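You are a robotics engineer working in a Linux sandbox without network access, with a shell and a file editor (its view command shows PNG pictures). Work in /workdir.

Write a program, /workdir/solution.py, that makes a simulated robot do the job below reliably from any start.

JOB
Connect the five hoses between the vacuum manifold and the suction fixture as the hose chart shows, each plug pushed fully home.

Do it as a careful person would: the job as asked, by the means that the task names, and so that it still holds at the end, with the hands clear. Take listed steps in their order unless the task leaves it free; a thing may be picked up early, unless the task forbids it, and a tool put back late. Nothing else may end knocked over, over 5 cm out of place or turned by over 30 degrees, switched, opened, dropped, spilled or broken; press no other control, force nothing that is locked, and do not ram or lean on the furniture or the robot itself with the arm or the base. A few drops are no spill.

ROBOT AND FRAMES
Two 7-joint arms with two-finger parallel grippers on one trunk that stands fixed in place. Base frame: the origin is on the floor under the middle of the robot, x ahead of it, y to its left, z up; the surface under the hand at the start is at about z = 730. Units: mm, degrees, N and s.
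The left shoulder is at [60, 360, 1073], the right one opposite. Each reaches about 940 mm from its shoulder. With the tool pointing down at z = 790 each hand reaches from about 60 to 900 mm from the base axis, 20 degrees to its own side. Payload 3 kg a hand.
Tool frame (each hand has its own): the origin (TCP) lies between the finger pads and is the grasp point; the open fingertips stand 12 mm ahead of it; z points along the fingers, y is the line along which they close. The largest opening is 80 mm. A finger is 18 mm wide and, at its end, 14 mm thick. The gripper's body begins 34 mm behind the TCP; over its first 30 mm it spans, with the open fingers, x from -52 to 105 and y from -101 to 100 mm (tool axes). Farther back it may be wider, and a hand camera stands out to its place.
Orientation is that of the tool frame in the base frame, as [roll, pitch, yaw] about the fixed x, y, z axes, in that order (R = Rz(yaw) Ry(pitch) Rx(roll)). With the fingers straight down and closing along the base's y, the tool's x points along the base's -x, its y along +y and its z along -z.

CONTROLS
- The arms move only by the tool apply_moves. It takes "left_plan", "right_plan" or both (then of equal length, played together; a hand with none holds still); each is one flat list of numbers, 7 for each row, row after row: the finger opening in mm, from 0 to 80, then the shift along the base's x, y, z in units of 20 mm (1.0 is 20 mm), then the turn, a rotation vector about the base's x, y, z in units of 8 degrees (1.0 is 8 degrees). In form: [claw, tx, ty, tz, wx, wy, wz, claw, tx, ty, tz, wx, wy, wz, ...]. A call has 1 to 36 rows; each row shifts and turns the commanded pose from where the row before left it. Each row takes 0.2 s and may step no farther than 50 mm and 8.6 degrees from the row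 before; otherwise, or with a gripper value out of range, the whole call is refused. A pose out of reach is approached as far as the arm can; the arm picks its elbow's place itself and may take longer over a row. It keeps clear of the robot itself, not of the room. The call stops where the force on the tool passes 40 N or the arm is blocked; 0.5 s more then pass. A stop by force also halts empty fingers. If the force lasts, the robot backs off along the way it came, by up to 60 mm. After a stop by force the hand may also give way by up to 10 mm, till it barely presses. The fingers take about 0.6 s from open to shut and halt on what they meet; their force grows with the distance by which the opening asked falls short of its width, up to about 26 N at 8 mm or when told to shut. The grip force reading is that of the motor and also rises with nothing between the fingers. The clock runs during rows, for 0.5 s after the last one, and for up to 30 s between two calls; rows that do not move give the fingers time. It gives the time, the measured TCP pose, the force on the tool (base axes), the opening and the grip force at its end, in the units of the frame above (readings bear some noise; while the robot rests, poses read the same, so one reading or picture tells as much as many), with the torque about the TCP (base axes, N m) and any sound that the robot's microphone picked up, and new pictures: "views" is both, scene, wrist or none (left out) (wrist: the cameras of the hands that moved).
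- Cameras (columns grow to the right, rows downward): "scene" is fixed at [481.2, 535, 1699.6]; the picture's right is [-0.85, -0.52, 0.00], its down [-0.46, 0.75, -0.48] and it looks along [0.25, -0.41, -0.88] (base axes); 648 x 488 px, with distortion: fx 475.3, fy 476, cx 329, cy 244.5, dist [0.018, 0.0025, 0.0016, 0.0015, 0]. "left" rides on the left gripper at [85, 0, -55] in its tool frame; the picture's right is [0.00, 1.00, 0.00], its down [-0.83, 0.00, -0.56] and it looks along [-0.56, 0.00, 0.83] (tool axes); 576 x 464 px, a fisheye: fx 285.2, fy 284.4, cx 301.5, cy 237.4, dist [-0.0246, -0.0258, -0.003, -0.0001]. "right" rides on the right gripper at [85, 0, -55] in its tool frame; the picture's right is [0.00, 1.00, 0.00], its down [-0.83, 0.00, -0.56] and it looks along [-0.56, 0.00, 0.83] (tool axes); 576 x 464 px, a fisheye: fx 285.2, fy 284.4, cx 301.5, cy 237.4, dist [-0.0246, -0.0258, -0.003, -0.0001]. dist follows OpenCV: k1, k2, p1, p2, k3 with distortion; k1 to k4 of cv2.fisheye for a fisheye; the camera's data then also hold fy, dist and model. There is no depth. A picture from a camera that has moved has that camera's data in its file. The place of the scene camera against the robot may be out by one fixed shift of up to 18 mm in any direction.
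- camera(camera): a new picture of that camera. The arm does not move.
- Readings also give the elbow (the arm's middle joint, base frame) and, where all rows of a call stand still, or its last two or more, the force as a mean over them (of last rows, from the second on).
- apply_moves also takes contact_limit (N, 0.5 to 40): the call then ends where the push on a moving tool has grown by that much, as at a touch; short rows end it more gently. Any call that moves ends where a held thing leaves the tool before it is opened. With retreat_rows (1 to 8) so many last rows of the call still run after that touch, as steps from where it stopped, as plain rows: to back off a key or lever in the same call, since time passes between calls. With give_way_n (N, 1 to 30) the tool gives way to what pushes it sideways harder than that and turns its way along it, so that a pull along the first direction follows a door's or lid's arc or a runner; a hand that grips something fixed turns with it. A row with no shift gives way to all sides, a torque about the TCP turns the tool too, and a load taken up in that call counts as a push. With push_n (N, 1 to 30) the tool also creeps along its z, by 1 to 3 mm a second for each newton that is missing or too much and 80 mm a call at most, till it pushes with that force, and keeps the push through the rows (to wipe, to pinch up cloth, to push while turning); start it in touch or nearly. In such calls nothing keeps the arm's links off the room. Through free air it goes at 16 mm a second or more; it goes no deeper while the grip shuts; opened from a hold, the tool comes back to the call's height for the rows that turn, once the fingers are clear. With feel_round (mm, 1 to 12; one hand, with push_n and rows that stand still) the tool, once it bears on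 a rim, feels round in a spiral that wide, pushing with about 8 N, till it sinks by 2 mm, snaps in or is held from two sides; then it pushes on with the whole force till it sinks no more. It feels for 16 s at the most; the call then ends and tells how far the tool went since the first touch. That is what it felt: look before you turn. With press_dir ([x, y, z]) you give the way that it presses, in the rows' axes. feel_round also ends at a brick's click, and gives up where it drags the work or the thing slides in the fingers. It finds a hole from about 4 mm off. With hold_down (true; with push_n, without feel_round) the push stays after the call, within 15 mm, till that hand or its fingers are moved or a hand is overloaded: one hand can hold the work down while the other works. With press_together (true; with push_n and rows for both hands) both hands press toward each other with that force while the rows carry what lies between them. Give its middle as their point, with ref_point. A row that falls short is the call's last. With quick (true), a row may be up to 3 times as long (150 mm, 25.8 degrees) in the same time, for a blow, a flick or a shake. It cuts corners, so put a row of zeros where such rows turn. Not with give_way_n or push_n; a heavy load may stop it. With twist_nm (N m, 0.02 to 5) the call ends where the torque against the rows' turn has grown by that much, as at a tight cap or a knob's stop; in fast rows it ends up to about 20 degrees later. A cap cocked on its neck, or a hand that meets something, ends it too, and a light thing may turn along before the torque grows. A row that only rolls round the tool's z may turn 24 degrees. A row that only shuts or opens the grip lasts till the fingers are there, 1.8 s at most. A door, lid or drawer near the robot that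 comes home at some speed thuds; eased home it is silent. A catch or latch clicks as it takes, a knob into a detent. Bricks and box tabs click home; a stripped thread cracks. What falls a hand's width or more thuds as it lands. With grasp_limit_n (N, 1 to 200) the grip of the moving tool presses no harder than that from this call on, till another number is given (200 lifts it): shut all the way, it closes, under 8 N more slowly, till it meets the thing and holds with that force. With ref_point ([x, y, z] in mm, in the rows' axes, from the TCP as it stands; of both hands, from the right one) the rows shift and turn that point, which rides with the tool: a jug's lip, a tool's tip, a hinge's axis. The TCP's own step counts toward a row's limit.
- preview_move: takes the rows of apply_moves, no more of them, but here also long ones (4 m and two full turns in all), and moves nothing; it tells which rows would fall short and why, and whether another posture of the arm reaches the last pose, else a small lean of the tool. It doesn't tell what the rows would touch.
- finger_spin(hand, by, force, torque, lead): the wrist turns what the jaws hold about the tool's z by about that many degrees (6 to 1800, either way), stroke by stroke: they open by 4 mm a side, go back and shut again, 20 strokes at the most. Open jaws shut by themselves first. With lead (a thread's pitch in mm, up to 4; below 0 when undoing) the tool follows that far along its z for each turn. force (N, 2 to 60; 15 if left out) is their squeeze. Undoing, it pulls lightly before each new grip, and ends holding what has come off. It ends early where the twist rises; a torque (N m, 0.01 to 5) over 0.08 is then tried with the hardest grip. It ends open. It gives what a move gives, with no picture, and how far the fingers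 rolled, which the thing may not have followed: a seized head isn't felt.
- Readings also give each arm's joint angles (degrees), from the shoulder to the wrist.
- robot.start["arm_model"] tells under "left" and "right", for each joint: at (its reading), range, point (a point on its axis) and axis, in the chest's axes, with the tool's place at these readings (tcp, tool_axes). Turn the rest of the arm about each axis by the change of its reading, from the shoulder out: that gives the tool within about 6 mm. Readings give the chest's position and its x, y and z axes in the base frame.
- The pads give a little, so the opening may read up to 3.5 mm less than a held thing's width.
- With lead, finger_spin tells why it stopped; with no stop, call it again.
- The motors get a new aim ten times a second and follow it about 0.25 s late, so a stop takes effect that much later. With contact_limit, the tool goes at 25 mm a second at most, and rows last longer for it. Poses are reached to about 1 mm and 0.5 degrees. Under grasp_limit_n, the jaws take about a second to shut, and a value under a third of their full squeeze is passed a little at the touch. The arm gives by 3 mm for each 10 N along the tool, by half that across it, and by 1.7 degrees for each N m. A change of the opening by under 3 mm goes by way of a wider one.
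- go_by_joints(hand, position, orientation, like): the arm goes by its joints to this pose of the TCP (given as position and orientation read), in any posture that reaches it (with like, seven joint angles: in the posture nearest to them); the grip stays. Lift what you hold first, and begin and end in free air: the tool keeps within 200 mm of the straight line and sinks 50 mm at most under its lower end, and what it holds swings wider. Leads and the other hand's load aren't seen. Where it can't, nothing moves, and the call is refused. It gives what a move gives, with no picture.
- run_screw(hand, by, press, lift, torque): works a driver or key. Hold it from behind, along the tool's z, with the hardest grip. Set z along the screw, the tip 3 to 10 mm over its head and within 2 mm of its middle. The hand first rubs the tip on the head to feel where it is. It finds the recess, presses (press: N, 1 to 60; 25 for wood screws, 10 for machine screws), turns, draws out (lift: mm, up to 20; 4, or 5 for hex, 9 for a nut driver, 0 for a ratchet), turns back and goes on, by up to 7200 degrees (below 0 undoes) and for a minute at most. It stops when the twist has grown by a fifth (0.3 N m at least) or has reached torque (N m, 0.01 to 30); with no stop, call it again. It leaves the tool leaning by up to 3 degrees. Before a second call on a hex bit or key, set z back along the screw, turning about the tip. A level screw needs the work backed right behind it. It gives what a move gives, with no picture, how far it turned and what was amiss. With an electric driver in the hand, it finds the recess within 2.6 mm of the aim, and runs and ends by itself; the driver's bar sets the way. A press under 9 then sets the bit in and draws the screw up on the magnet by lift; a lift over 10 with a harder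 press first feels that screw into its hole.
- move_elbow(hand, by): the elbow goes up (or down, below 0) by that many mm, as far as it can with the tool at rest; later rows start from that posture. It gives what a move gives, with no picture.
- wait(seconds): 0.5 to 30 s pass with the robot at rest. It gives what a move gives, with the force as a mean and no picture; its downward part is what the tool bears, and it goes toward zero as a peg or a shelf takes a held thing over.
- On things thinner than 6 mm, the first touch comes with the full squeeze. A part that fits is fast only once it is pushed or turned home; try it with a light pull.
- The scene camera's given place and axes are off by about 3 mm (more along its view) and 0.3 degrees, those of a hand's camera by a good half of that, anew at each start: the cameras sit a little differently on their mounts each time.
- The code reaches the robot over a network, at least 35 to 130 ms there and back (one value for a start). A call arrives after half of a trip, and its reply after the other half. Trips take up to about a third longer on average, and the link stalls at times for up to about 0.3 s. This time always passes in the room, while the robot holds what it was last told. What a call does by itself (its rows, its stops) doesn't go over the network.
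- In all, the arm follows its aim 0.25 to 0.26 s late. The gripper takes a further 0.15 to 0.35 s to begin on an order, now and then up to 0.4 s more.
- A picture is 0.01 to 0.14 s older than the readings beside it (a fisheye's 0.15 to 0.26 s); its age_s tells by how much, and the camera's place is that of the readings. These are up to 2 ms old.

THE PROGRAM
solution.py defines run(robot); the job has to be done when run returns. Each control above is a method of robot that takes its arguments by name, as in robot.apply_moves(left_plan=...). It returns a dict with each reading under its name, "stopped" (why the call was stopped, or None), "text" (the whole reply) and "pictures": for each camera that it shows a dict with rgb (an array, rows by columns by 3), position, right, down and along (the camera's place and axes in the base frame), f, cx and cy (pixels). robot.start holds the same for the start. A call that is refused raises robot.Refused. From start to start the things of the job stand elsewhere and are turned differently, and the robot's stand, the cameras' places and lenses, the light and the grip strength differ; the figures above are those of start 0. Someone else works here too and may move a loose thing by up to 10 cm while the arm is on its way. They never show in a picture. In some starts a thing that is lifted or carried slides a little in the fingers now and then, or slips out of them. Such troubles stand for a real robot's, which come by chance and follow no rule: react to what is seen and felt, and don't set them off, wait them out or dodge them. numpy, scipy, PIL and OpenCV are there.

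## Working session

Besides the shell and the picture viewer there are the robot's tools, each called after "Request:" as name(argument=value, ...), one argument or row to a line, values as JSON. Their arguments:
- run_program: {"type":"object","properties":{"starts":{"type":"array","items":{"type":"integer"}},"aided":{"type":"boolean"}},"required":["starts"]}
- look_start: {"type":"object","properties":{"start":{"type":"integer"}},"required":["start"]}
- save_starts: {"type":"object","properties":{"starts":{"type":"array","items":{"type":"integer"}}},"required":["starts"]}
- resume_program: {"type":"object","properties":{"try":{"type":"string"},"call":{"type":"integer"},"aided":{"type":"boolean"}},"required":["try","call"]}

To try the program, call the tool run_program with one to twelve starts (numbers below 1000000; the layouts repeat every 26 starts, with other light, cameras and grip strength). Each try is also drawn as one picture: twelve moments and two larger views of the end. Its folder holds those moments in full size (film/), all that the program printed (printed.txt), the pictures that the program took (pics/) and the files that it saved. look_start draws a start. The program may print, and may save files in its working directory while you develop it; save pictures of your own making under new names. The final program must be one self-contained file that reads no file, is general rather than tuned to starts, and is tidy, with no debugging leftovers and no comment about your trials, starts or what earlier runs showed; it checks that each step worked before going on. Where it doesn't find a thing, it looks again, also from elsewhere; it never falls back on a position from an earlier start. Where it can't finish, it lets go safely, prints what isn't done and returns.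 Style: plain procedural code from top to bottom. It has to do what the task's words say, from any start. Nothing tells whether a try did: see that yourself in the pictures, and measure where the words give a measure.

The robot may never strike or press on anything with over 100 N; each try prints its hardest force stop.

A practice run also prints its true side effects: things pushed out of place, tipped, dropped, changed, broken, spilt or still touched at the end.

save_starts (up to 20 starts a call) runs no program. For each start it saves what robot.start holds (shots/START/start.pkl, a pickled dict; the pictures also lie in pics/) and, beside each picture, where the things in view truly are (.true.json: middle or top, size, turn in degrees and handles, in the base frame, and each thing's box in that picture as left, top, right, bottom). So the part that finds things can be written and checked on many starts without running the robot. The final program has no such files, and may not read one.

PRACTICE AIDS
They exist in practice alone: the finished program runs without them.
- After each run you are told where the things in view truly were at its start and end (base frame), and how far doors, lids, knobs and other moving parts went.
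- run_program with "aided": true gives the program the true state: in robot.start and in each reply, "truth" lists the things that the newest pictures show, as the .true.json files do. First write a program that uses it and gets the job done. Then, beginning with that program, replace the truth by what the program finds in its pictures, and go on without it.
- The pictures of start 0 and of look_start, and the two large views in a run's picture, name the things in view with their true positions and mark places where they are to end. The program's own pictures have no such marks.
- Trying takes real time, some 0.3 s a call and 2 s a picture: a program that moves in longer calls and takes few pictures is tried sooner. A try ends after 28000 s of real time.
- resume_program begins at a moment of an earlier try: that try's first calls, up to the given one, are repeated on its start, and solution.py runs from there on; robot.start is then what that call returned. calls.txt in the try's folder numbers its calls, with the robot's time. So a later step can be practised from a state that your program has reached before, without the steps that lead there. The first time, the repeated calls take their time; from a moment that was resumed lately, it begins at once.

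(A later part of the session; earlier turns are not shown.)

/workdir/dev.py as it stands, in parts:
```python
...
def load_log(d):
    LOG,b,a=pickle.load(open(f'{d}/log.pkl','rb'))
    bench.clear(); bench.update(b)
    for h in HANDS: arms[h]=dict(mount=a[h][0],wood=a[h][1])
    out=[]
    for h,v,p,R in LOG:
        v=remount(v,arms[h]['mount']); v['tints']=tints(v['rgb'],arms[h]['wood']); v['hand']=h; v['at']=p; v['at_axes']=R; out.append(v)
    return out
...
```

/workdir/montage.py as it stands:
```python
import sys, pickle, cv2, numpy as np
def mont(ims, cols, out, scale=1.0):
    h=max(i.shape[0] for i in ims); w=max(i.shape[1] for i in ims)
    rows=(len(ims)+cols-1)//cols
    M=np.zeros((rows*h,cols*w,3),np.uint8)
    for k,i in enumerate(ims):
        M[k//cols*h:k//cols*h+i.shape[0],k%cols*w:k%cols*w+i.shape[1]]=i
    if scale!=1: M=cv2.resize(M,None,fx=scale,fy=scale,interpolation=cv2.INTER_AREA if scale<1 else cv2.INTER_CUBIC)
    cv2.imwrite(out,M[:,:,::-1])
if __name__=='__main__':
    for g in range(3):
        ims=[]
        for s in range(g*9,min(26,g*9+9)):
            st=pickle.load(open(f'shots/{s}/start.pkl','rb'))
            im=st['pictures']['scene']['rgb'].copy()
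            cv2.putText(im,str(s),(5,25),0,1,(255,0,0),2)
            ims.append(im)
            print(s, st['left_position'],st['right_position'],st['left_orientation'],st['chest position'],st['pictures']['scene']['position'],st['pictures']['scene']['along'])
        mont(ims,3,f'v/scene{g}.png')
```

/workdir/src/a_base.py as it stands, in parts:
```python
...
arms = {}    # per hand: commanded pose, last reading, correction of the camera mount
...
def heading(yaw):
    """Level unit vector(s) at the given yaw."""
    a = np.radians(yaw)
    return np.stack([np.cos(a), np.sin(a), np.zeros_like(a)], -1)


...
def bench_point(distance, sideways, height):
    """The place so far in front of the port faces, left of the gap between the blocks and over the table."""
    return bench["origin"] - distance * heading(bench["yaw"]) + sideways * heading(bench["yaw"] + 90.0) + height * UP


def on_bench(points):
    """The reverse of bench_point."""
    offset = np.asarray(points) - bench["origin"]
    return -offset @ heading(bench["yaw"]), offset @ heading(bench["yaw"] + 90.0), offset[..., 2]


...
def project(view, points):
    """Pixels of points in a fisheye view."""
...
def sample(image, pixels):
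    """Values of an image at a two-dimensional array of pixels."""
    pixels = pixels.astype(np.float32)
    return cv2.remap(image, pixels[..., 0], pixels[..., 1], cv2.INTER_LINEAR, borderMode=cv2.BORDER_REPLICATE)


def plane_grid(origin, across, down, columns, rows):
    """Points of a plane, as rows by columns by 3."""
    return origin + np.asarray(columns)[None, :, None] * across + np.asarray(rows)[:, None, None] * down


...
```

```bash
cd /workdir; cut -c1-230 runs/008_start2/trace.txt | head -70
```

```text
SURVEY 1 view 11 t 42.6 35.1 gaps {'lw': -11.3, 'ry': -0.8, 'rw': -11.3}
 shift blue left len 192.0 [89.9, 30.2, 12.0] 74.2 to [257.7, 30.2, 12.0] 74.2 view 13
   . left t 56.1 [90.3, 29.1, 11.8] stopped in row 6 (left hand): the force on the tool changed by as much as was asked; the commanded pose now lies on the row's line, as far along as th | {} F [-0.3, -0.5, 2.1] o 21.9
   shut 4.7
   take True err [-0.3, -1.2, -0.1] o 4.7 39.3
 -> True
SURVEY 2 view 14 t 69.3 70.7 gaps {'lw': -11.3, 'ry': -0.4, 'rw': -10.4}
 shift yellow left len 482.0 [61.5, 271.5, 12.0] -61.7 to [379.2, 271.5, 12.0] -61.7 view 16
   . left t 82.1 [60.0, 271.9, 12.0] stopped in row 6 (left hand): the force on the tool changed by as much as was asked; the commanded pose now lies on the row's line, as far along as th | {} F [-0.4, -0.2, -0.1] o 22.0
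   shut 5.0
   take True err [-0.1, -0.4, -0.0] o 5.0 38.6
   . left t 91.4 [380.6, 271.6, 17.6] stopped in row 5 (left hand): the force on the tool changed by as much as was asked; the commanded pose now lies on the row's line, as far along as th | {} F [-2.3, 1.2, 6.1] o 5.0
 -> True
SURVEY 3 view 17 t 96.7 70.7 gaps {'lw': -11.8, 'rw': -10.4}
 shift yellow left len 242.0 [208.3, 116.8, 12.0] -31.8 to [420.0, 116.8, 12.0] -31.8 view 19
   . left t 106.7 [207.5, 117.9, 12.1] stopped in row 6 (left hand): the force on the tool changed by as much as was asked; the commanded pose now lies on the row's line, as far along as th | {} F [0.0, 0.6, 0.4] o 21.7
   shut 5.1
   take True err [-0.6, -1.2, 0.1] o 5.1 38.7
   . left t 115.5 [420.1, 116.1, 12.1] stopped in row 5 (left hand): the force on the tool changed by as much as was asked; the commanded pose now lies on the row's line, as far along as th | {} F [-0.3, 0.1, 0.4] o 5.1
 -> True
SURVEY 4 view 20 t 122.7 70.7 gaps {'lw': -11.8, 'rw': -10.4}
 connect blue right right [105.5, -237.1, 14.2] -36.8 view 22
   . right t 133.8 [101.7, -240.3, 14.2] stopped in row 5 (right hand): the force on the tool changed by as much as was asked; the commanded pose now lies on the row's line, as far along as t | {} F [0.1, -0.3, 0.6] o 24.2
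   shut 14.9
   take True err [-1.0, 0.5, -0.0] o 14.9 38.9
   . right t 150.2 [16.4, -154.9, 45.7] stopped in row 5 (right hand): it sank and bears again, or is held from two sides; the commanded pose is now the measured one | {'the right tool went since the first touch': '[5.4, 0.0, -0.7
   . right t 163.5 [16.3, -154.6, 45.8] stopped in row 5 (right hand): it sank and bears again, or is held from two sides; the commanded pose is now the measured one | {'the right tool went since the first touch': '[5.3, 0.0, -0.6
 -> False
SURVEY 5 view 23 t 122.7 175.4 gaps {'lw': -11.3, 'rw': -10.8}
 connect blue right right [106.9, -240.0, 14.2] -40.5 view 25
   . right t 185.7 [102.3, -242.7, 14.2] stopped in row 6 (right hand): the force on the tool changed by as much as was asked; the commanded pose now lies on the row's line, as far along as t | {} F [0.6, 0.0, 0.1] o 24.0
   shut 15.0
   take True err [1.3, 0.4, -0.0] o 15.0 38.6
   . right t 200.1 [16.7, -154.1, 46.0] stopped in row 5 (right hand): it sank and bears again, or is held from two sides; the commanded pose is now the measured one | {'the right tool went since the first touch': '[5.6, 0.0, -0.7
   . right t 210.4 [16.7, -154.3, 46.3] stopped in row 5 (right hand): it sank and bears again, or is held from two sides; the commanded pose is now the measured one | {'the right tool went since the first touch': '[5.4, -0.2, -0.
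 -> False
SURVEY 6 view 26 t 122.7 222.7 gaps {'lw': -11.8, 'rw': -10.8}
 connect blue right right [107.3, -241.6, 14.2] -45.3 view 28
   . right t 233.6 [104.4, -244.9, 14.3] stopped in row 5 (right hand): the force on the tool changed by as much as was asked; the commanded pose now lies on the row's line, as far along as t | {} F [-0.7, -0.6, 0.4] o 23.9
   shut 14.7
   take True err [-0.9, 0.4, 0.1] o 14.7 38.8
   . right t 247.3 [17.4, -154.1, 45.5] stopped in row 5 (right hand): it sank and bears again, or is held from two sides; the commanded pose is now the measured one | {'the right tool went since the first touch': '[5.2, 0.3, -0.9
   . right t 260.8 [17.5, -154.5, 45.5] stopped in row 5 (right hand): it sank and bears again, or is held from two sides; the commanded pose is now the measured one | {'the right tool went since the first touch': '[4.9, 0.0, -0.8
 -> False
SURVEY 7 view 29 t 122.7 273.2 gaps {'lw': -11.3, 'rw': -10.8}
 connect blue right right [105.8, -240.8, 14.2] -44.0 view 31
   . right t 284.6 [102.2, -244.8, 14.2] stopped in row 6 (right hand): the force on the tool changed by as much as was asked; the commanded pose now lies on the row's line, as far along as t | {} F [0.7, -0.8, -0.3] o 23.8
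   shut 15.1
   take True err [-0.2, -0.6, -0.1] o 15.1 38.8
   . right t 300.7 [15.5, -154.6, 43.2] stopped in row 5 (right hand): it sank and bears again, or is held from two sides; the commanded pose is now the measured one | {'the right tool went since the first touch': '[5.4, 0.0, -0.6
   . right t 308.6 [15.9, -154.4, 43.6] stopped in row 5 (right hand): it sank and bears again, or is held from two sides; the commanded pose is now the measured one | {'the right tool went since the first touch': '[7.7, 0.1, -0.6
 -> False
SURVEY 8 view 32 t 122.7 321.0 gaps {'lw': -11.3, 'rw': -10.9}
 connect blue right right [104.8, -240.4, 14.2] -44.7 view 34
   . right t 333.6 [100.5, -244.7, 14.2] stopped in row 5 (right hand): the force on the tool changed by as much as was asked; the commanded pose now lies on the row's line, as far along as t | {} F [-0.3, -0.4, 0.2] o 23.7
   shut 14.7
   take True err [0.6, -0.8, -0.0] o 14.7 39.0
   . right t 347.5 [15.1, -154.3, 45.0] stopped in row 5 (right hand): it sank and bears again, or is held from two sides; the commanded pose is now the measured one | {'the right tool went since the first touch': '[5.1, 0.1, -0.9
   . right t 360.1 [15.1, -154.5, 45.0] stopped in row 5 (right hand): it sank and bears again, or is held from two sides; the commanded pose is now the measured one | {'the right tool went since the first touch': '[4.9, 0.1, -0.6
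 -> False
SURVEY 9 view 35 t 122.7 373.0 gaps {'lw': -11.3, 'rw': -11.3}
 connect white left left [131.9, 302.8, 14.2] 90.7 view 37
   . left t 389.8 [132.7, 307.6, 14.2] stopped in row 6 (left hand): the force on the tool changed by as much as was asked; the commanded pose now lies on the row's line, as far along as th | {} F [0.9, -0.3, 0.3] o 24.5
   shut 14.4
   take True err [0.5, 0.1, -0.0] o 14.4 39.4
   . left t 403.3 [14.3, 65.7, 46.4] stopped in row 5 (left hand): it sank and bears again, or is held from two sides; the commanded pose is now the measured one | {'the left tool went since the first touch': '[10.2, 0.0, 0.2]', '
 -> True
SURVEY 10 view 38 t 408.2 373.0 gaps {'lw': -5.8, 'rw': -9.8}
 connect green left left [125.8, 164.0, 14.2] 71.2 view 40
   . left t 421.3 [124.0, 170.8, 14.3] stopped in row 5 (left hand): the force on the tool changed by as much as was asked; the commanded pose now lies on the row's line, as far along as th | {} F [0.2, 0.3, -0.4] o 23.4
```

```bash
cd /workdir && cat > sv.py <<'E'
# sv.py run view_indices... : ortho colour pictures of surveys
exec(open('dev.py').read())
import re
d='runs/'+sys.argv[1]
V=load_log(d)
S={int(m[1]):int(m[2]) for m in re.finditer(r'SURVEY (\d+) view (\d+)',open(d+'/trace.txt').read())}
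which=[int(a) for a in sys.argv[2].split(',')] if len(sys.argv)>2 and sys.argv[2]!='all' else sorted(S)
sc=float(sys.argv[3]) if len(sys.argv)>3 else 2.6
ims=[]
for n in which:
    pts=plane_grid(bench_point(-60,540,8),heading(-90.),heading(180.),np.arange(0,1080,sc),np.arange(0,590,sc))
    a,b=[sample(v['rgb'],project(v,pts))*(200/arms[v['hand']]['wood'].max()*np.array([1,.87,.7])*arms[v['hand']]['wood'].max()/arms[v['hand']]['wood']/1.1) for v in V[S[n]:S[n]+2]]
    im=np.clip(np.where((on_bench(pts)[1]>0)[...,None],a,b),0,255).astype(np.uint8).copy()
    cv2.putText(im,str(n),(5,im.shape[0]-8),0,0.7,(0,0,0),2)
    ims.append(im)
mont(ims,max(1,int(1700//ims[0].shape[1])),'v/a.png')
E
python3 sv.py 008_start2 1,2,3,4,5,6,7,8,9,10,11,12
```

```text
(no output)
```

View /workdir/v/a.png

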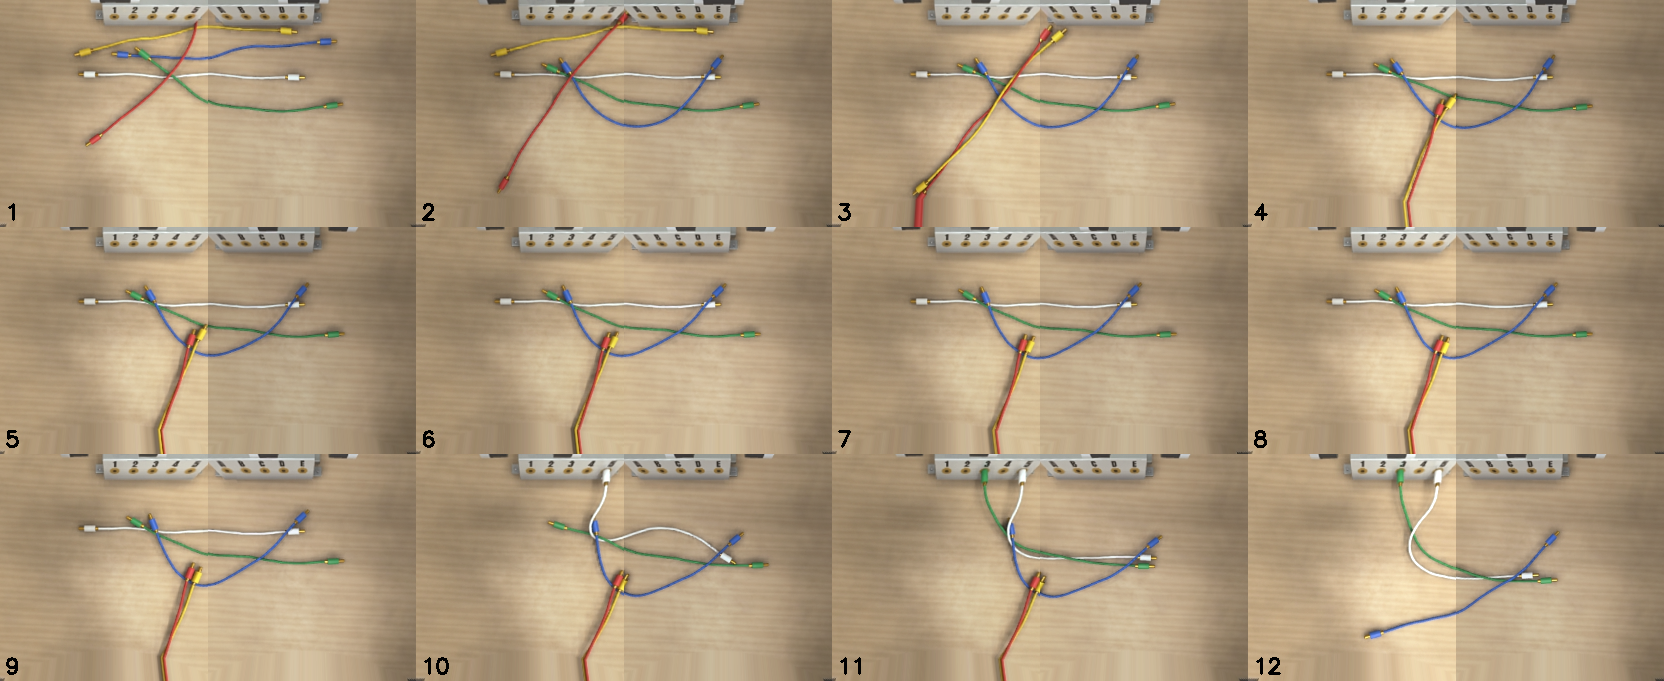

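```bash
cd /workdir && for s in 2 0 7 21; do echo == $s; python3 - <<E
import re
for l in open('runs/008_start$s/trace.txt'):
    l=l.rstrip()
    if 'changed by as much' in l or l.startswith('   shut'): continue
    if l.startswith('SURVEY'): continue
    l=re.sub(r'stopped in row \d+ \(\w+ hand\): ','',l)
    l=re.sub(r'it sank and bears.*?one \|','sank',l); l=re.sub(r"'the \w+ tool went since the first touch': ",'',l)
    l=re.sub(r'take True err','T',l)
    print(l[:200],end=' ' if not l.startswith(' ->') else '\n')
E
done | tr -s ' ' | cut -c1-520 | awk 'NR<=14 || NR>=26' | head -60
```

```text
== 2
 shift blue left len 192.0 [89.9, 30.2, 12.0] 74.2 to [257.7, 30.2, 12.0] 74.2 view 13 T [-0.3, -1.2, -0.1] o 4.7 39.3 -> True
 shift yellow left len 482.0 [61.5, 271.5, 12.0] -61.7 to [379.2, 271.5, 12.0] -61.7 view 16 T [-0.1, -0.4, -0.0] o 5.0 38.6 -> True
 shift yellow left len 242.0 [208.3, 116.8, 12.0] -31.8 to [420.0, 116.8, 12.0] -31.8 view 19 T [-0.6, -1.2, 0.1] o 5.1 38.7 -> True
 connect blue right right [105.5, -237.1, 14.2] -36.8 view 22 T [-1.0, 0.5, -0.0] o 14.9 38.9 . right t 150.2 [16.4, -154.9, 45.7] sank {'[5.4, 0.0, -0.7]'} F [-1.0, 0.0, -1.5] o 14.9 . right t 163.5 [16.3, -154.6, 45.8] sank {'[5.3, 0.0, -0.6]'} F [-0.3, 1.0, -1.4] o 14.9 -> False
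 connect blue right right [106.9, -240.0, 14.2] -40.5 view 25 T [1.3, 0.4, -0.0] o 15.0 38.6 . right t 200.1 [16.7, -154.1, 46.0] sank {'[5.6, 0.0, -0.7]'} F [-0.2, -0.9, -1.9] o 14.9 . right t 210.4 [16.7, -154.3, 46.3] sank {'[5.4, -0.2, -0.6]'} F [-1.9, -1.2, -1.6] o 14.9 -> False
 connect blue right right [107.3, -241.6, 14.2] -45.3 view 28 T [-0.9, 0.4, 0.1] o 14.7 38.8 . right t 247.3 [17.4, -154.1, 45.5] sank {'[5.2, 0.3, -0.9]'} F [-1.0, 0.1, -0.5] o 14.7 . right t 260.8 [17.5, -154.5, 45.5] sank {'[4.9, 0.0, -0.8]'} F [-1.3, 0.1, -1.2] o 14.7 -> False
 connect blue right right [105.8, -240.8, 14.2] -44.0 view 31 T [-0.2, -0.6, -0.1] o 15.1 38.8 . right t 300.7 [15.5, -154.6, 43.2] sank {'[5.4, 0.0, -0.6]'} F [-1.2, 0.0, 0.3] o 15.1 . right t 308.6 [15.9, -154.4, 43.6] sank {'[7.7, 0.1, -0.6]'} F [-1.7, -0.1, -0.7] o 15.1 -> False
 connect blue right right [104.8, -240.4, 14.2] -44.7 view 34 T [0.6, -0.8, -0.0] o 14.7 39.0 . right t 347.5 [15.1, -154.3, 45.0] sank {'[5.1, 0.1, -0.9]'} F [-2.1, 0.2, -0.1] o 15.1 . right t 360.1 [15.1, -154.5, 45.0] sank {'[4.9, 0.1, -0.6]'} F [-2.0, -0.4, 0.3] o 15.1 -> False
 connect white left left [131.9, 302.8, 14.2] 90.7 view 37 T [0.5, 0.1, -0.0] o 14.4 39.4 . left t 403.3 [14.3, 65.7, 46.4] sank {'[10.2, 0.0, 0.2]', 'heard': 'snap'} F [-0.5, 0.4, -1.2] o 14.4 -> True
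 connect green left left [125.8, 164.0, 14.2] 71.2 view 40 T [1.0, 0.5, 0.2] o 14.7 39.0 . left t 434.3 [14.3, 154.9, 46.5] sank {'[10.3, 0.4, 0.1]', 'heard': 'snap'} F [-1.0, 0.5, -0.7] o 14.6 -> True
 shift blue left len 0.0 [132.3, 72.9, 19.0] 8.3 to [188.6, 125.0, 19.0] 35.6 view 43 T [0.8, -0.2, 0.4] o 14.7 39.0 . left t 458.1 [181.7, 122.1, 24.0] None | {} F [-1.3, -0.5, -0.2] o 27.7 . left t 459.5 [188.5, 125.1, 145.8] None | {} F [-0.4, -0.2, -0.6] o 27.7 -> True
 connect green right right [266.0, -229.7, 14.2] -86.1 view 46 . right t 473.1 [264.0, -232.9, 14.4] the force on the tool passed its limit at 40 N (the readings are from after the stop); the commanded pose is now the me | {} F [0.2, -0.3, -1.4] o 23.9 T [1.2, 0.3, 0.2] o 14.6 39.4 . right t 486.6 [13.8, -199.4, 46.2] sank {'[14.3, -0.2, 1.1]', 'heard': 'snap'} F [-1.4, -0.4, 0.9] o 14.6 -> True
 connect white right right [317.7, -238.4, 14.2] -95.7 view 49 T [1.7, 1.5, -0.1] o 14.7 39.1 . right t 516.6 [19.8, -244.4, 44.3] sank {'[7.8, -0.1, 0.0]'} F [-0.3, 0.6, -0.4] o 14.7 . right t 529.9 [18.4, -244.5, 45.0] sank {'[11.0, 0.3, -2.6]'} F [0.7, 1.0, -0.9] o 14.7 -> False
 connect red left left [280.0, 383.5, 14.2] 96.3 view 34 T [0.9, 0.2, -0.6] o 15.0 25.9 . left t 299.4 [18.8, 244.7, 43.2] sank {'[10.7, 0.4, -2.8]'} F [1.6, 0.0, -0.6] o 15.0 . left t 312.0 [14.1, 244.7, 44.1] sank {'[15.4, -0.2, -1.7]', 'heard': 'snap'} F [-3.2, 1.1, 0.1] o 15.0 -> True
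 connect white left left [246.6, 130.0, 14.2] 81.0 view 37 T [0.1, 0.1, -0.6] o 14.9 26.5 . left t 343.2 [12.5, 64.7, 45.3] sank {'[10.5, 0.2, 0.4]', 'heard': 'snap'} F [-1.3, -1.5, 0.7] o 14.9 -> True
 connect yellow right right [194.7, -190.8, 14.2] -81.4 view 40 . right t 363.1 [196.9, -191.5, 13.8] the force on the tool passed its limit at 40 N (the readings are from after the stop); the commanded pose is now the me | {} F [-0.1, 0.7, 2.0] o 23.5 T [-2.3, 0.6, -0.4] o 15.0 25.9 . right t 376.1 [18.7, -64.9, 46.1] sank {'[10.0, -0.2, 0.4]', 'heard': 'snap'} F [-1.8, -0.3, 0.6] o 15.0 -> True
 connect blue right right [190.5, -281.8, 14.2] -106.7 view 43 T [-0.5, -0.3, -0.4] o 15.1 25.9 . right t 420.1 [18.5, -154.7, 46.8] sank {'[4.5, 0.5, -0.2]'} F [-0.5, -1.2, -1.1] o 15.0 . right t 427.5 [19.2, -155.0, 46.8] sank {'[7.5, -0.2, 0.3]'} F [-0.9, 0.0, -0.6] o 15.0 -> False
 connect blue right right [175.3, -284.3, 14.2] -90.2 view 46 T [-0.1, -1.1, -0.3] o 15.0 25.6 . right t 467.1 [18.2, -155.0, 47.5] sank {'[7.9, -0.1, 1.3]'} F [-0.5, -0.2, -1.0] o 14.9 . right t 476.0 [18.2, -155.1, 47.5] sank {'[8.2, 0.4, 1.3]'} F [-0.4, 0.4, -0.2] o 14.9 -> False
 shift green right len 0.0 [161.1, -253.7, 19.0] -89.8 to [221.1, -253.7, 12.0] -89.8 view 49 take False err [-1.0, -1.6, 131.0] o 25.9 0.1 -> False
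 shift green right len 0.0 [160.1, -253.3, 19.0] -88.9 to [220.1, -253.3, 12.0] -88.9 view 52 T [-0.1, -0.3, 0.1] o 15.1 25.9 -> True
 shift red right len 0.0 [149.0, -177.6, 19.0] -76.1 to [209.0, -177.6, 12.0] -76.1 view 55 T [1.7, 0.1, -0.0] o 14.9 26.2 -> True
 connect green right right [214.2, -260.9, 14.2] -100.1 view 58 T [-1.1, 0.1, -0.3] o 14.8 26.4 . right t 581.9 [14.9, -200.1, 45.9] sank {'[6.3, 0.1, 0.0]', 'heard': 'snap'} F [-0.5, 0.1, 0.4] o 14.8 -> True
 connect red right right [217.8, -166.7, 14.2] -113.9 view 61 -> False
 connect red right right [217.2, -166.5, 14.2] -114.0 view 64 . right t 613.6 [219.8, -172.9, 13.8] the force on the tool passed its limit at 40 N (the readings are from after the stop); the commanded pose is now the me | {} F [-0.4, 0.0, -0.1] o 23.7 T [-0.1, -0.8, -0.4] o 15.2 25.9 . right t 626.5 [19.3, -109.9, 46.6] sank {'[7.5, -0.1, 0.2]'} F [-1.3, 0.3, -1.2] o 15.2 . right t 634.6 [19.5, -109.8, 46.9] sank {'[8.1, -0.3, 1.0]'} F [0.0, 0.5, -0.7] o 15.2 -> False
 connect blue right right [177.4, -312.1, 14.2] -80.1 view 67 . right t 661.6 [176.9, -316.2, 13.8] the force on the tool passed its limit at 40 N (the readings are from after the stop); the commanded pose is now the me | {} F [-0.8, 0.4, 0.1] o 24.1 T [-0.0, -1.2, -0.4] o 14.4 25.9 . right t 675.3 [14.1, -154.8, 45.8] sank {'[6.3, -0.1, 0.3]', 'heard': 'snap'} F [0.5, -0.5, -0.5] o 14.4 -> True
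 connect red right right [193.4, -172.1, 14.2] -97.8 view 70 T [-0.2, 1.8, -0.4] o 15.1 26.3 . right t 707.3 [20.8, -109.4, 47.7] sank {'[8.5, 0.1, 2.3]'} F [-0.8, -1.0, -0.7] o 15.0 . right t 717.4 [21.0, -109.9, 47.5] sank {'[8.6, 0.3, 3.0]'} F [-2.4, 0.7, 0.6] o 15.0 -> False
 connect red right right [187.1, -174.0, 14.2] -98.2 view 73 . right t 747.1 [188.1, -180.8, 14.0] the force on the tool passed its limit at 40 N (the readings are from after the stop); the commanded pose is now the me | {} F [0.5, -0.4, 0.1] o 24.2 T [0.9, 0.9, -0.2] o 15.3 26.1 . right t 766.4 [20.3, -109.9, 46.6] sank {'[8.6, 0.4, 0.6]'} F [-0.9, -0.9, -0.2] o 15.3 . right t 774.0 [20.3, -110.1, 46.4] sank {'[6.8, -0.2, 0.3]'} F [-0.8, -1.7, -1.5] o 15.3 -> False
 connect red right right [184.4, -175.8, 14.2] -96.1 view 76 T [0.4, 0.8, -0.3] o 15.1 26.4 . right t 816.5 [23.3, -110.1, 49.2] sank {'[5.6, -0.1, 4.9]'} F [-1.5, 0.4, 0.6] o 15.1 . right t 826.6 [23.3, -109.9, 48.9] sank {'[5.3, -0.7, 4.1]'} F [-0.4, -0.3, 0.1] o 15.1 -> False
 connect red right right [183.3, -179.3, 14.2] -95.0 view 79 T [-0.5, -0.6, -0.5] o 15.2 26.2 . right t 871.8 [18.7, -109.8, 46.2] sank {'[8.6, 0.2, 0.6]'} F [-0.4, 0.6, -0.1] o 15.2 . right t 890.3 [12.1, -110.2, 42.8] sank {'[11.2, -0.2, -3.9]', 'heard': 'snap'} F [-1.2, -0.3, 0.9] o 15.1 -> True
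== 7
 shift yellow left len 182.0 [47.0, -16.5, 12.0] -84.3 to [262.2, -16.5, 12.0] -84.3 view 13 T [-0.2, 0.7, 0.6] o 4.5 38.8 -> True
 connect blue right right [129.3, -328.2, 14.2] -78.6 view 16 T [0.4, 0.3, 0.5] o 14.9 39.6 . right t 98.5 [14.5, -155.3, 47.0] sank {'[5.9, 0.0, 0.3]', 'heard': 'snap'} F [-0.2, 0.3, -1.3] o 14.9 -> True
 connect yellow left left [131.6, 296.9, 14.2] 63.5 view 19 . left t 114.4 [131.7, 298.2, 14.6] the force on the tool passed its limit at 40 N (the readings are from after the stop); the commanded pose is now the mea | {} F [0.4, -0.3, 0.6] o 23.9 T [-0.1, -0.5, 0.6] o 14.8 39.0 . left t 126.8 [18.0, 199.8, 46.8] sank {'[10.3, 0.0, 0.1]', 'heard': 'snap'} F [-0.6, 0.0, -1.3] o 14.8 -> True
 connect white right right [180.4, -291.3, 14.2] -88.9 view 22 T [1.0, 0.5, 0.5] o 14.7 39.3 . right t 157.1 [12.6, -244.9, 45.8] sank {'[10.0, -0.2, 0.3]', 'heard': 'snap'} F [-1.5, -0.6, -0.7] o 14.6 -> True
 connect red left left [201.9, 303.6, 14.2] 90.0 view 25 . left t 174.4 [203.1, 306.3, 14.4] the force on the tool passed its limit at 40 N (the readings are from after the stop); the commanded pose is now the mea | {} F [-0.3, -0.9, 1.3] o 24.1 T [-0.5, -0.6, 0.2] o 14.6 38.6 . left t 187.5 [16.6, 244.7, 46.7] sank {'[14.0, -0.3, 0.6]', 'heard': 'snap'} F [-0.2, 0.5, -0.3] o 14.6 -> True
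 connect white left left [186.0, 180.7, 14.2] 87.6 view 28 T [-0.1, 0.1, 1.0] o 14.6 39.2 . left t 218.7 [13.1, 64.7, 47.4] sank {'[10.5, 0.0, 0.6]', 'heard': 'snap'} F [-0.4, -1.1, -0.7] o 14.5 -> True
 connect blue left left [231.1, 245.4, 14.2] 94.2 view 31 T [-0.4, 0.4, 1.1] o 14.3 39.2 . left t 248.2 [14.2, 109.5, 47.4] sank {'[14.0, -0.2, 0.7]', 'heard': 'snap'} F [-0.3, 0.9, 0.7] o 14.4 -> True
 shift red right len 0.0 [202.1, -172.4, 19.0] 77.8 to [262.1, -172.4, 12.0] 77.8 view 34 T [0.1, 0.8, -0.1] o 14.4 39.1 -> True
 connect green left left [345.5, 325.6, 14.2] 98.9 view 37 T [0.2, 0.8, 0.8] o 14.7 39.1 . left t 301.2 [14.8, 154.9, 47.2] sank {'[14.4, 0.2, 1.0]', 'heard': 'snap'} F [0.7, -1.3, -1.1] o 14.7 -> True
 shift green right len 0.0 [329.7, -219.0, 19.0] 73.2 to [195.4, -225.0, 19.0] 116.1 view 40 take False err [-0.5, 0.3, 130.7] o 26.4 0.0 -> False
 shift red right len 0.0 [260.1, -178.8, 19.0] 58.1 to [365.7, 30.0, 19.0] -23.8 view 43 T [0.7, -0.1, 0.3] o 14.8 38.8 -> True
 shift green right len 0.0 [352.7, -206.1, 12.0] 59.9 to [196.0, -218.8, 12.0] 110.6 view 46 . right t 360.7 [351.6, -202.3, 12.6] the force on the tool passed its limit at 40 N (the readings are from after the stop); the commanded pose is now the me | {} F [0.6, 0.1, 0.0] o 26.1 T [0.5, 0.6, 0.6] o 14.7 39.1 -> True
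 connect green right right [216.3, -225.0, 14.2] -70.8 view 49 T [0.2, 0.1, 0.7] o 14.7 38.8 . right t 397.5 [14.9, -199.8, 47.3] sank {'[10.5, 0.2, 0.0]', 'heard': 'snap'} F [-1.6, -0.4, 0.3] o 14.6 -> True
 shift yellow right len 0.0 [253.9, -219.4, 12.0] 53.0 to [360.5, -32.3, 12.0] -21.1 view 52 T [-0.2, -0.1, 0.7] o 14.3 39.0 -> True
 shift yellow right len 0.0 [250.3, -224.2, 12.0] 59.9 to [358.2, -15.1, 12.0] -22.0 view 55 T [-0.5, -0.3, 0.6] o 14.6 39.1 -> True
 shift yellow right len 0.0 [219.6, -234.2, 12.0] 67.9 to [351.3, -19.8, 12.0] -21.8 view 58 . right t 477.1 [219.4, -233.1, 12.7] the force on the tool passed its limit at 40 N (the readings are from after the stop); the commanded pose is now the me | {} F [-0.4, 0.4, 1.4] o 25.6 T [1.0, 0.2, 0.8] o 14.5 39.0 -> True
 shift yellow right len 0.0 [210.8, -236.8, 12.0] 71.1 to [347.5, -16.4, 12.0] -22.5 view 61 T [0.1, 0.5, 0.8] o 14.4 38.8 -> True
 shift yellow right len 0.0 [216.8, -235.5, 12.0] 68.4 to [350.9, -22.4, 12.0] -21.3 view 64 T [-0.5, -0.0, 0.6] o 14.5 39.2 -> True
 shift yellow right len 0.0 [216.9, -234.9, 12.0] 68.9 to [350.9, -21.8, 12.0] -20.8 view 67 T [-0.1, -0.5, 0.4] o 14.3 38.9 -> True
 shift yellow right len 0.0 [211.1, -237.3, 12.0] 71.9 to [348.1, -16.9, 12.0] -21.7 view 70 T [-0.5, 1.0, 0.7] o 14.3 39.4 -> True
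 shift yellow right len 0.0 [214.5, -236.2, 12.0] 70.2 to [348.3, -13.9, 12.0] -23.4 view 73 T [-0.4, 0.0, 0.4] o 14.7 38.8 -> True
 shift yellow right len 0.0 [206.4, -238.6, 12.0] 72.4 to [348.6, -21.3, 12.0] -21.2 view 76 T [0.4, 0.0, 0.6] o 14.5 39.4 -> True
 shift yellow right len 0.0 [213.8, -235.7, 12.0] 69.8 to [348.5, -14.2, 12.0] -23.8 view 79 T [0.2, -0.4, 0.5] o 14.1 39.0 -> True
 connect yellow right right [200.8, -234.4, 14.2] -106.0 view 82 T [-0.3, 0.9, 0.6] o 14.8 39.3 . right t 711.1 [18.1, -65.0, 46.5] sank {'[6.3, -0.2, -0.1]', 'heard': 'snap'} F [-3.0, -0.7, -0.2] o 14.8 -> True
== 21
 shift blue right len 252.0 [64.3, -31.4, 12.0] -66.9 to [259.8, -31.4, 12.0] -66.9 view 13 T [0.8, 0.2, 0.6] o 5.6 21.4 -> True
 shift yellow left len 472.0 [36.7, 299.9, 12.0] -88.1 to [342.3, 299.9, 12.0] -88.1 view 16 T [-1.2, 0.7, 0.8] o 5.3 21.0 -> True
 connect yellow right right [97.9, -77.3, 14.2] -40.0 view 19 . right t 109.7 [95.6, -77.1, 15.1] the force on the tool passed its limit at 40 N (the readings are from after the stop); the commanded pose is now the me | {} F [-1.0, 0.5, 2.0] o 24.0 T [0.3, 0.5, 0.9] o 15.0 21.1 . right t 122.4 [17.2, -64.8, 47.5] sank {'[6.0, 0.2, 0.2]', 'heard': 'snap'} F [0.5, 0.0, -1.2] o 15.0 -> True
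 connect white right right [146.3, -291.2, 14.2] -90.5 view 22 T [0.2, 0.1, 0.4] o 14.9 20.9 . right t 154.0 [13.0, -245.0, 46.7] sank {'[6.3, -0.1, 0.2]', 'heard': 'snap'} F [-0.5, -0.5, -1.0] o 14.8 -> True
```

```bash
cd /workdir && python3 sv.py 008_start0 1,2,3,4,5,6,7,8 && cp v/a.png v/a0.png && python3 sv.py 008_start7 1,2,3,5,8,9,12,14 && cp v/a.png v/a1.png && python3 sv.py 008_start21 1,2,3,4,6,8,10,13 && python3 -c "
import cv2,numpy as np
cv2.imwrite('v/a.png',np.vstack([cv2.imread(f) for f in ('v/a0.png','v/a1.png','v/a.png')]))"; grep -h -E "^ (shift|connect)" runs/008_start0/trace.txt | head -8 | cut -c1-110;  grep -h -E "^ (shift|connect)" runs/008_start21/trace.txt | cut -c1-110 | cut -d' ' -f2-4 | tr '\n' ';'; grep SURVEY runs/008_start21/trace.txt | tail -3;  grep SURVEY runs/008_start0/trace.txt | tail -1; grep SURVEY runs/008_start7/trace.txt | tail -1
```

```text
 shift blue left len 192.0 [68.4, 33.7, 12.0] 70.8 to [248.1, 33.7, 12.0] 70.8 view 13
 connect yellow left left [85.3, 355.7, 14.2] 85.4 view 16
 connect white right right [78.1, -325.0, 14.2] -85.7 view 19
 connect green left left [160.4, 265.7, 14.2] 57.7 view 22
 shift yellow right len 0.0 [107.9, -186.5, 19.0] -60.4 to [190.0, -186.5, 12.0] -60.4 view 25
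 connect blue left left [157.4, 207.8, 14.2] 60.9 view 28
 connect blue left left [157.5, 209.9, 14.2] 59.9 view 31
 connect red left left [280.0, 383.5, 14.2] 96.3 view 34
shift blue right;shift yellow left;connect yellow right;connect white right;shift blue right;connect red left;shift blue left;shift red right;connect red right;connect green left;shift blue left;connect green right;shift blue right;connect blue right;shift white left;connect white left;connect blue left;connect yellow left;SURVEY 17 view 59 t 492.1 430.6 gaps {'lr': -5.4, 'lg': -4.9, 'lw': -4.9, 'rr': -5.9, 'ry': -2.4, 'rg': -4.4, 'rb': -5.4, 'rw': -5.9}
SURVEY 18 view 62 t 527.6 430.6 gaps {'lr': -5.4, 'lg': -4.9, 'lb': -4.9, 'lw': -4.9, 'rr': -5.9, 'ry': -2.9, 'rg': -4.4, 'rb': -4.9, 'rw': -5.9}
SURVEY 19 view 65 t 559.4 430.6 gaps {'lr': -5.8, 'ly': -1.8, 'lg': -5.3, 'lb': -4.8, 'lw': -5.3, 'rr': -5.9, 'ry': -2.4, 'rg': -4.4, 'rb': -5.4, 'rw': -5.4}
SURVEY 24 view 80 t 348.4 895.0 gaps {'lr': -5.8, 'ly': -2.3, 'lg': -5.8, 'lb': -5.3, 'lw': -5.8, 'rr': -5.4, 'ry': -2.9, 'rg': -5.9, 'rb': -5.4, 'rw': -5.4}
SURVEY 24 view 80 t 680.3 679.0 gaps {'lr': -5.8, 'ly': -2.3, 'lg': -5.8, 'lb': -5.3, 'lw': -5.3, 'rg': -6.3, 'rb': -5.3, 'rw': -6.3}
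```

View /workdir/v/a.png

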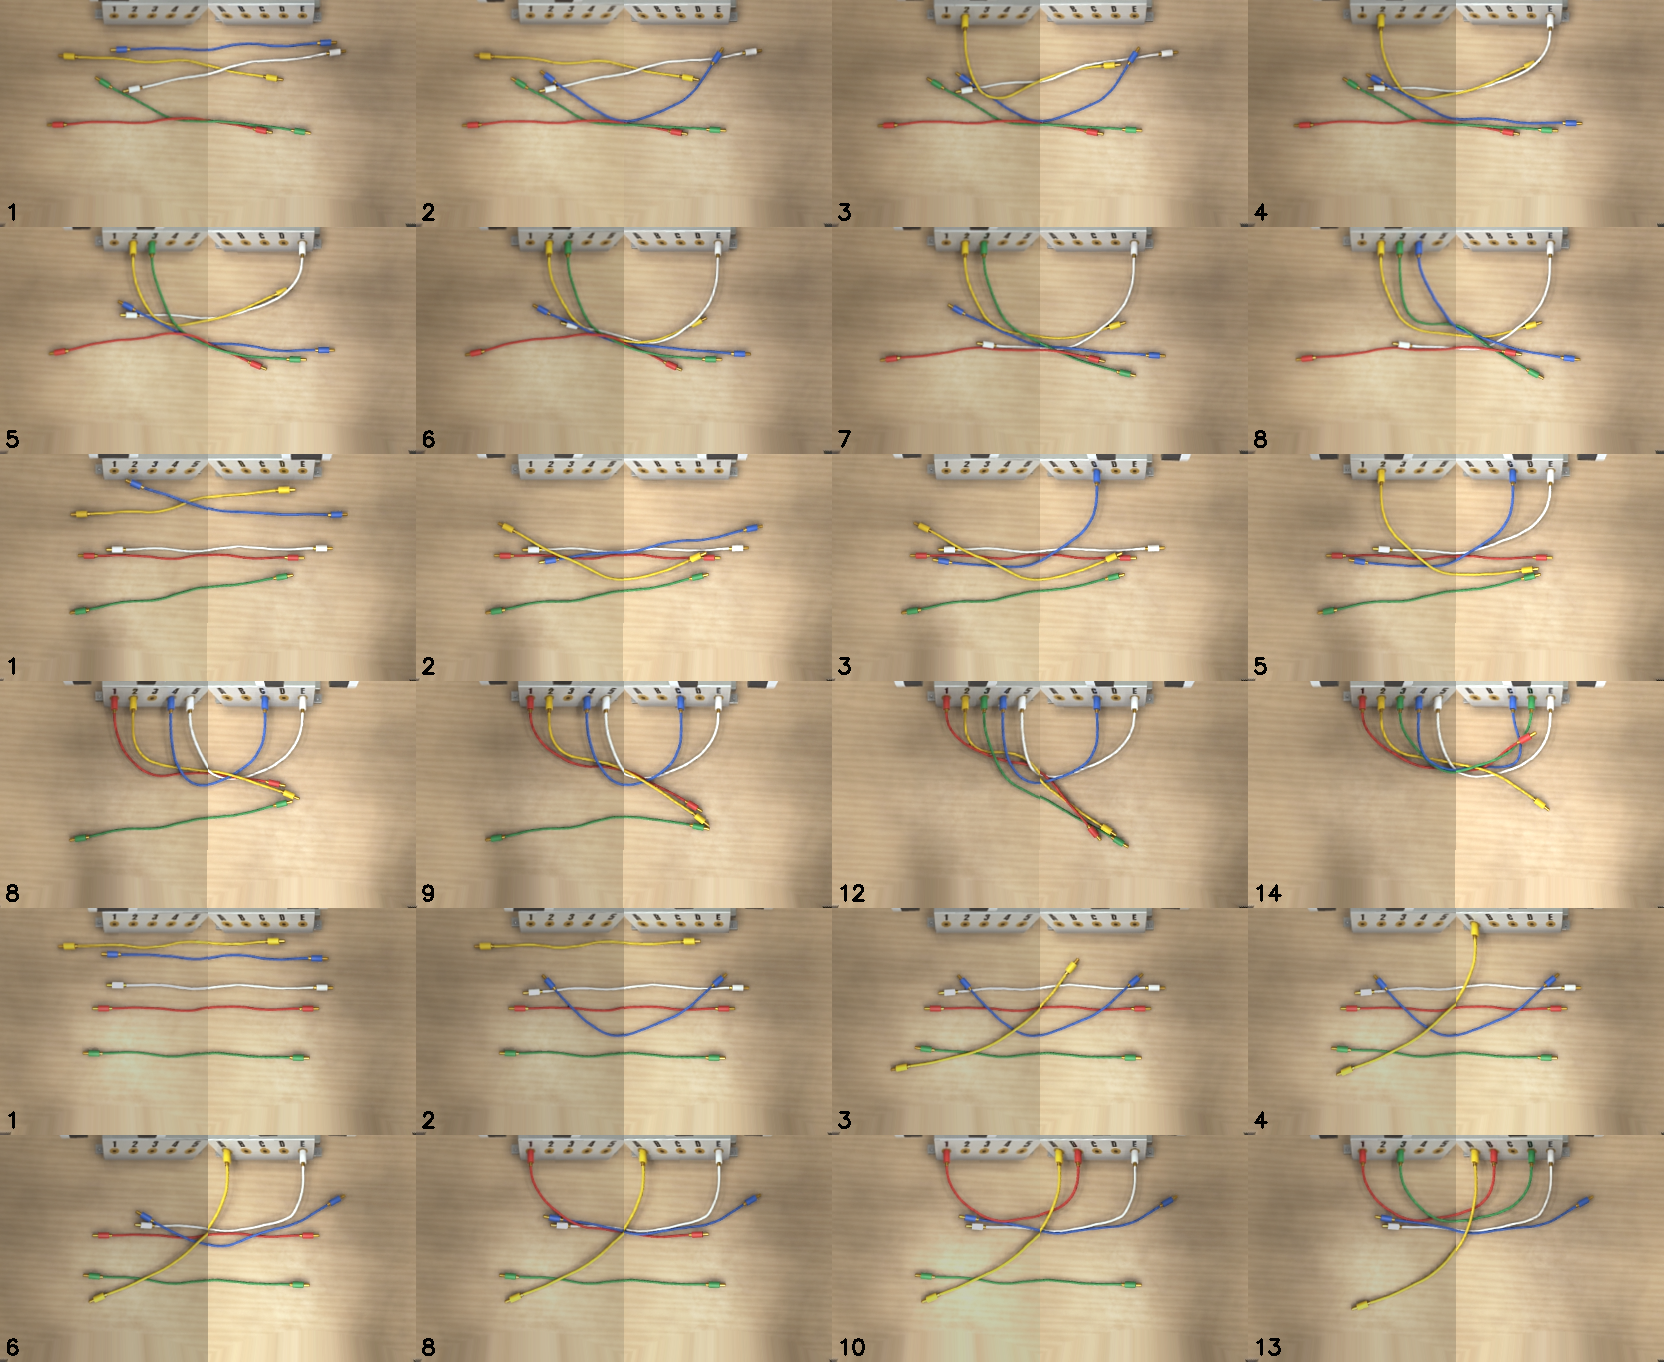

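```bash
cd /workdir && grep -n "feel_round" runs/008_start2/calls.txt | head -3 | cut -c1-200; cat > solution.py <<'E'
import numpy as np
def show(r,tag):
    t=[x['centre'] for x in r.get('truth',[]) if x['name']=='blue hose plug']
    t=max(t,key=lambda c:c[0]) if t else None
    print(tag,r['right_position'],r['right_orientation'][1],r['right_force'],r['right_moment'],t,r.get('heard',''),r['stopped'] and r['stopped'][:60])
def run(robot):
    show(robot.start,'start')
    robot.camera(camera='right')
    r=robot.apply_moves(right_plan=[0,0.35,0,0,0,0,0]*2+[0]*21); show(r,'in 14')
    for i in range(16):
        r=robot.apply_moves(right_plan=[0,0.06,0,0,0,0,0]+[0]*21); show(r,i)
        if 'snap' in r['text'] or abs(r['right_force'][0])>30: break
    for i in range(2):
        r=robot.apply_moves(right_plan=[0,0.06,0,0,0,0,0]+[0]*21); show(r,'more')
    r=robot.apply_moves(right_plan=[26,0,0,0,0,0,0]+[26,0,0,0,0,0,0]*3); show(r,'open')
E
```

```text
(no output)
```

```bash
cd /workdir && grep -n "" runs/008_start2/calls.txt | sed -n '1,3p;70,95p' | cut -c1-160
```

```text
1:1 2.0 s apply_moves
2:2 2.1 s camera
3:3 4.1 s apply_moves
70:70 122.8 s camera
71:71 130.2 s apply_moves
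72:72 130.4 s camera
73:73 132.2 s apply_moves
74:74 133.8 s apply_moves
75:75 135.0 s apply_moves
76:76 138.4 s apply_moves
77:77 139.9 s apply_moves
78:78 141.1 s apply_moves
79:79 150.2 s apply_moves
80:80 151.6 s apply_moves
81:81 153.0 s apply_moves
82:82 153.9 s apply_moves
83:83 163.5 s apply_moves
84:84 164.8 s apply_moves
85:85 168.0 s apply_moves
86:86 169.0 s apply_moves
87:87 170.5 s apply_moves
88:88 171.7 s apply_moves
89:89 173.1 s apply_moves
90:90 175.4 s apply_moves
91:91 175.5 s camera
92:92 175.6 s camera
93:93 181.9 s apply_moves
94:94 181.9 s camera
95:95 183.7 s apply_moves
```

Request:
resume_program(
  try="008_start2",
  call=78,
  aided=true,
)

```text
start 2: the program ran to its end; ended at 167 s after 21 calls; force stops 1, the hardest at 40 N; side effects: none; picture: runs/009_start2/film.png
truly, at the start (base frame, mm): red hose middle [645.0, 231.0, 741.0]; red hose plug middle [454.0, 412.0, 738.0], turned 35.0 degrees; red hose plug middle [885.0, 145.0, 738.0], turned -88.0 degrees; yellow hose middle [731.0, 176.0, 734.0]; yellow hose plug middle [682.0, 439.0, 738.0], turned 32.0 degrees; yellow hose plug middle [737.0, -92.0, 738.0], turned 3.0 degrees; green hose middle [564.0, 51.0, 735.0]; green hose plug middle [676.0, 287.0, 746.0], turned -32.0 degrees; green hose plug middle [545.0, -210.0, 738.0], turned -172.0 degrees; blue hose middle [686.0, 74.0, 734.0]; blue hose plug middle [677.0, 342.0, 738.0], turned 20.0 degrees; blue hose plug middle [710.0, -193.0, 738.0], turned 7.0 degrees; white hose middle [622.0, 158.0, 734.0]; white hose plug middle [625.0, 427.0, 738.0], turned 5.0 degrees; white hose plug middle [617.0, -111.0, 738.0], turned 168.0 degrees
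truly, at the end (base frame, mm): red hose middle [339.0, 279.0, 738.0]; red hose plug middle [244.0, 506.0, 738.0], turned -179.0 degrees; red hose plug middle [555.0, 157.0, 739.0], turned 76.0 degrees; yellow hose middle [324.0, 233.0, 721.0]; yellow hose plug middle [150.0, 303.0, 585.0], turned -131.0 degrees; yellow hose plug middle [561.0, 132.0, 739.0], turned 61.0 degrees; green hose middle [565.0, 50.0, 734.0]; green hose plug middle [639.0, 307.0, 739.0], turned -160.0 degrees; green hose plug middle [538.0, -215.0, 738.0], turned 9.0 degrees; blue hose middle [575.0, 87.0, 744.0]; blue hose plug middle [644.0, 272.0, 743.0], turned 129.0 degrees; blue hose plug middle [741.0, -40.0, 770.0], turned 90.0 degrees; white hose middle [615.0, 159.0, 734.0]; white hose plug middle [625.0, 428.0, 738.0], turned 4.0 degrees; white hose plug middle [617.0, -110.0, 738.0], turned -177.0 degrees
start [714.7, -41.7, 777.2] 18.0 [-0.2, 0.0, -0.1] [0.04, -0.04, -0.01] [716.0, -42.0, 776.0]  None
in 14 [728.8, -41.3, 777.3] 18.0 [0.1, 0.2, -0.1] [0.03, -0.01, 0.0] [730.0, -41.0, 776.0]  None
0 [729.6, -40.9, 776.4] 17.9 [-3.5, 2.0, -1.4] [0.01, -0.01, 0.01] [731.0, -41.0, 775.0]  None
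1 [731.2, -40.2, 776.0] 17.8 [-2.3, 2.1, -2.7] [0.0, 0.02, 0.03] [733.0, -40.0, 774.0]  None
2 [732.0, -40.2, 775.8] 17.8 [-1.6, 2.1, -3.3] [0.01, 0.07, 0.07] [734.0, -40.0, 774.0]  None
3 [733.2, -40.0, 775.6] 17.7 [-4.0, 1.9, -4.5] [-0.04, 0.07, 0.02] [735.0, -40.0, 774.0]  None
4 [733.5, -40.0, 775.5] 17.8 [-4.6, 1.1, -3.1] [0.03, 0.04, 0.04] [735.0, -40.0, 774.0]  None
5 [734.2, -39.9, 775.6] 17.7 [-7.3, 2.5, -3.1] [0.01, 0.06, -0.01] [736.0, -40.0, 774.0]  None
6 [735.7, -39.9, 775.3] 17.8 [-8.7, 0.4, -2.4] [-0.03, 0.01, 0.05] [737.0, -40.0, 774.0]  None
7 [736.6, -40.1, 775.2] 17.8 [-7.3, 2.8, -2.7] [-0.01, 0.02, 0.05] [738.0, -40.0, 774.0]  None
8 [737.1, -40.1, 775.2] 17.7 [-6.8, 2.1, -3.8] [-0.01, 0.04, 0.05] [739.0, -40.0, 774.0]  None
9 [738.4, -39.9, 775.4] 17.7 [-16.4, -0.2, 5.3] [0.02, -0.28, -0.04] [739.0, -40.0, 774.0]  None
10 [738.4, -39.9, 775.5] 17.8 [-16.7, -1.6, -0.9] [-0.05, -0.02, -0.05] [739.0, -40.0, 774.0]  None
11 [738.4, -39.9, 775.5] 17.7 [-19.6, -1.3, 0.0] [-0.06, -0.06, -0.02] [739.0, -40.0, 774.0]  None
12 [738.5, -39.8, 775.5] 17.7 [-22.8, -3.9, 0.4] [-0.05, -0.06, -0.09] [740.0, -40.0, 774.0]  None
13 [738.8, -39.8, 775.5] 17.7 [-25.4, -3.3, 1.9] [-0.08, -0.08, -0.09] [740.0, -40.0, 774.0]  None
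14 [738.6, -39.9, 775.1] 17.7 [-26.4, -3.7, 2.2] [-0.03, -0.09, -0.09] [740.0, -40.0, 774.0]  None
15 [739.0, -39.9, 775.0] 17.7 [-28.6, -5.1, 1.9] [-0.04, -0.13, -0.12] [740.0, -40.0, 774.0]  None
more [740.1, -39.7, 774.9] 17.6 [-30.7, -4.3, 2.1] [-0.08, -0.11, -0.09] [741.0, -40.0, 773.0]  None
more [740.7, -40.0, 774.4] 17.7 [-31.0, -4.5, 3.0] [-0.06, -0.17, -0.1] [742.0, -40.0, 773.0]  None
open [740.8, -40.0, 774.1] 18.0 [0.8, -0.9, 0.0] [-0.01, -0.01, 0.0] [741.0, -40.0, 770.0]  None
```

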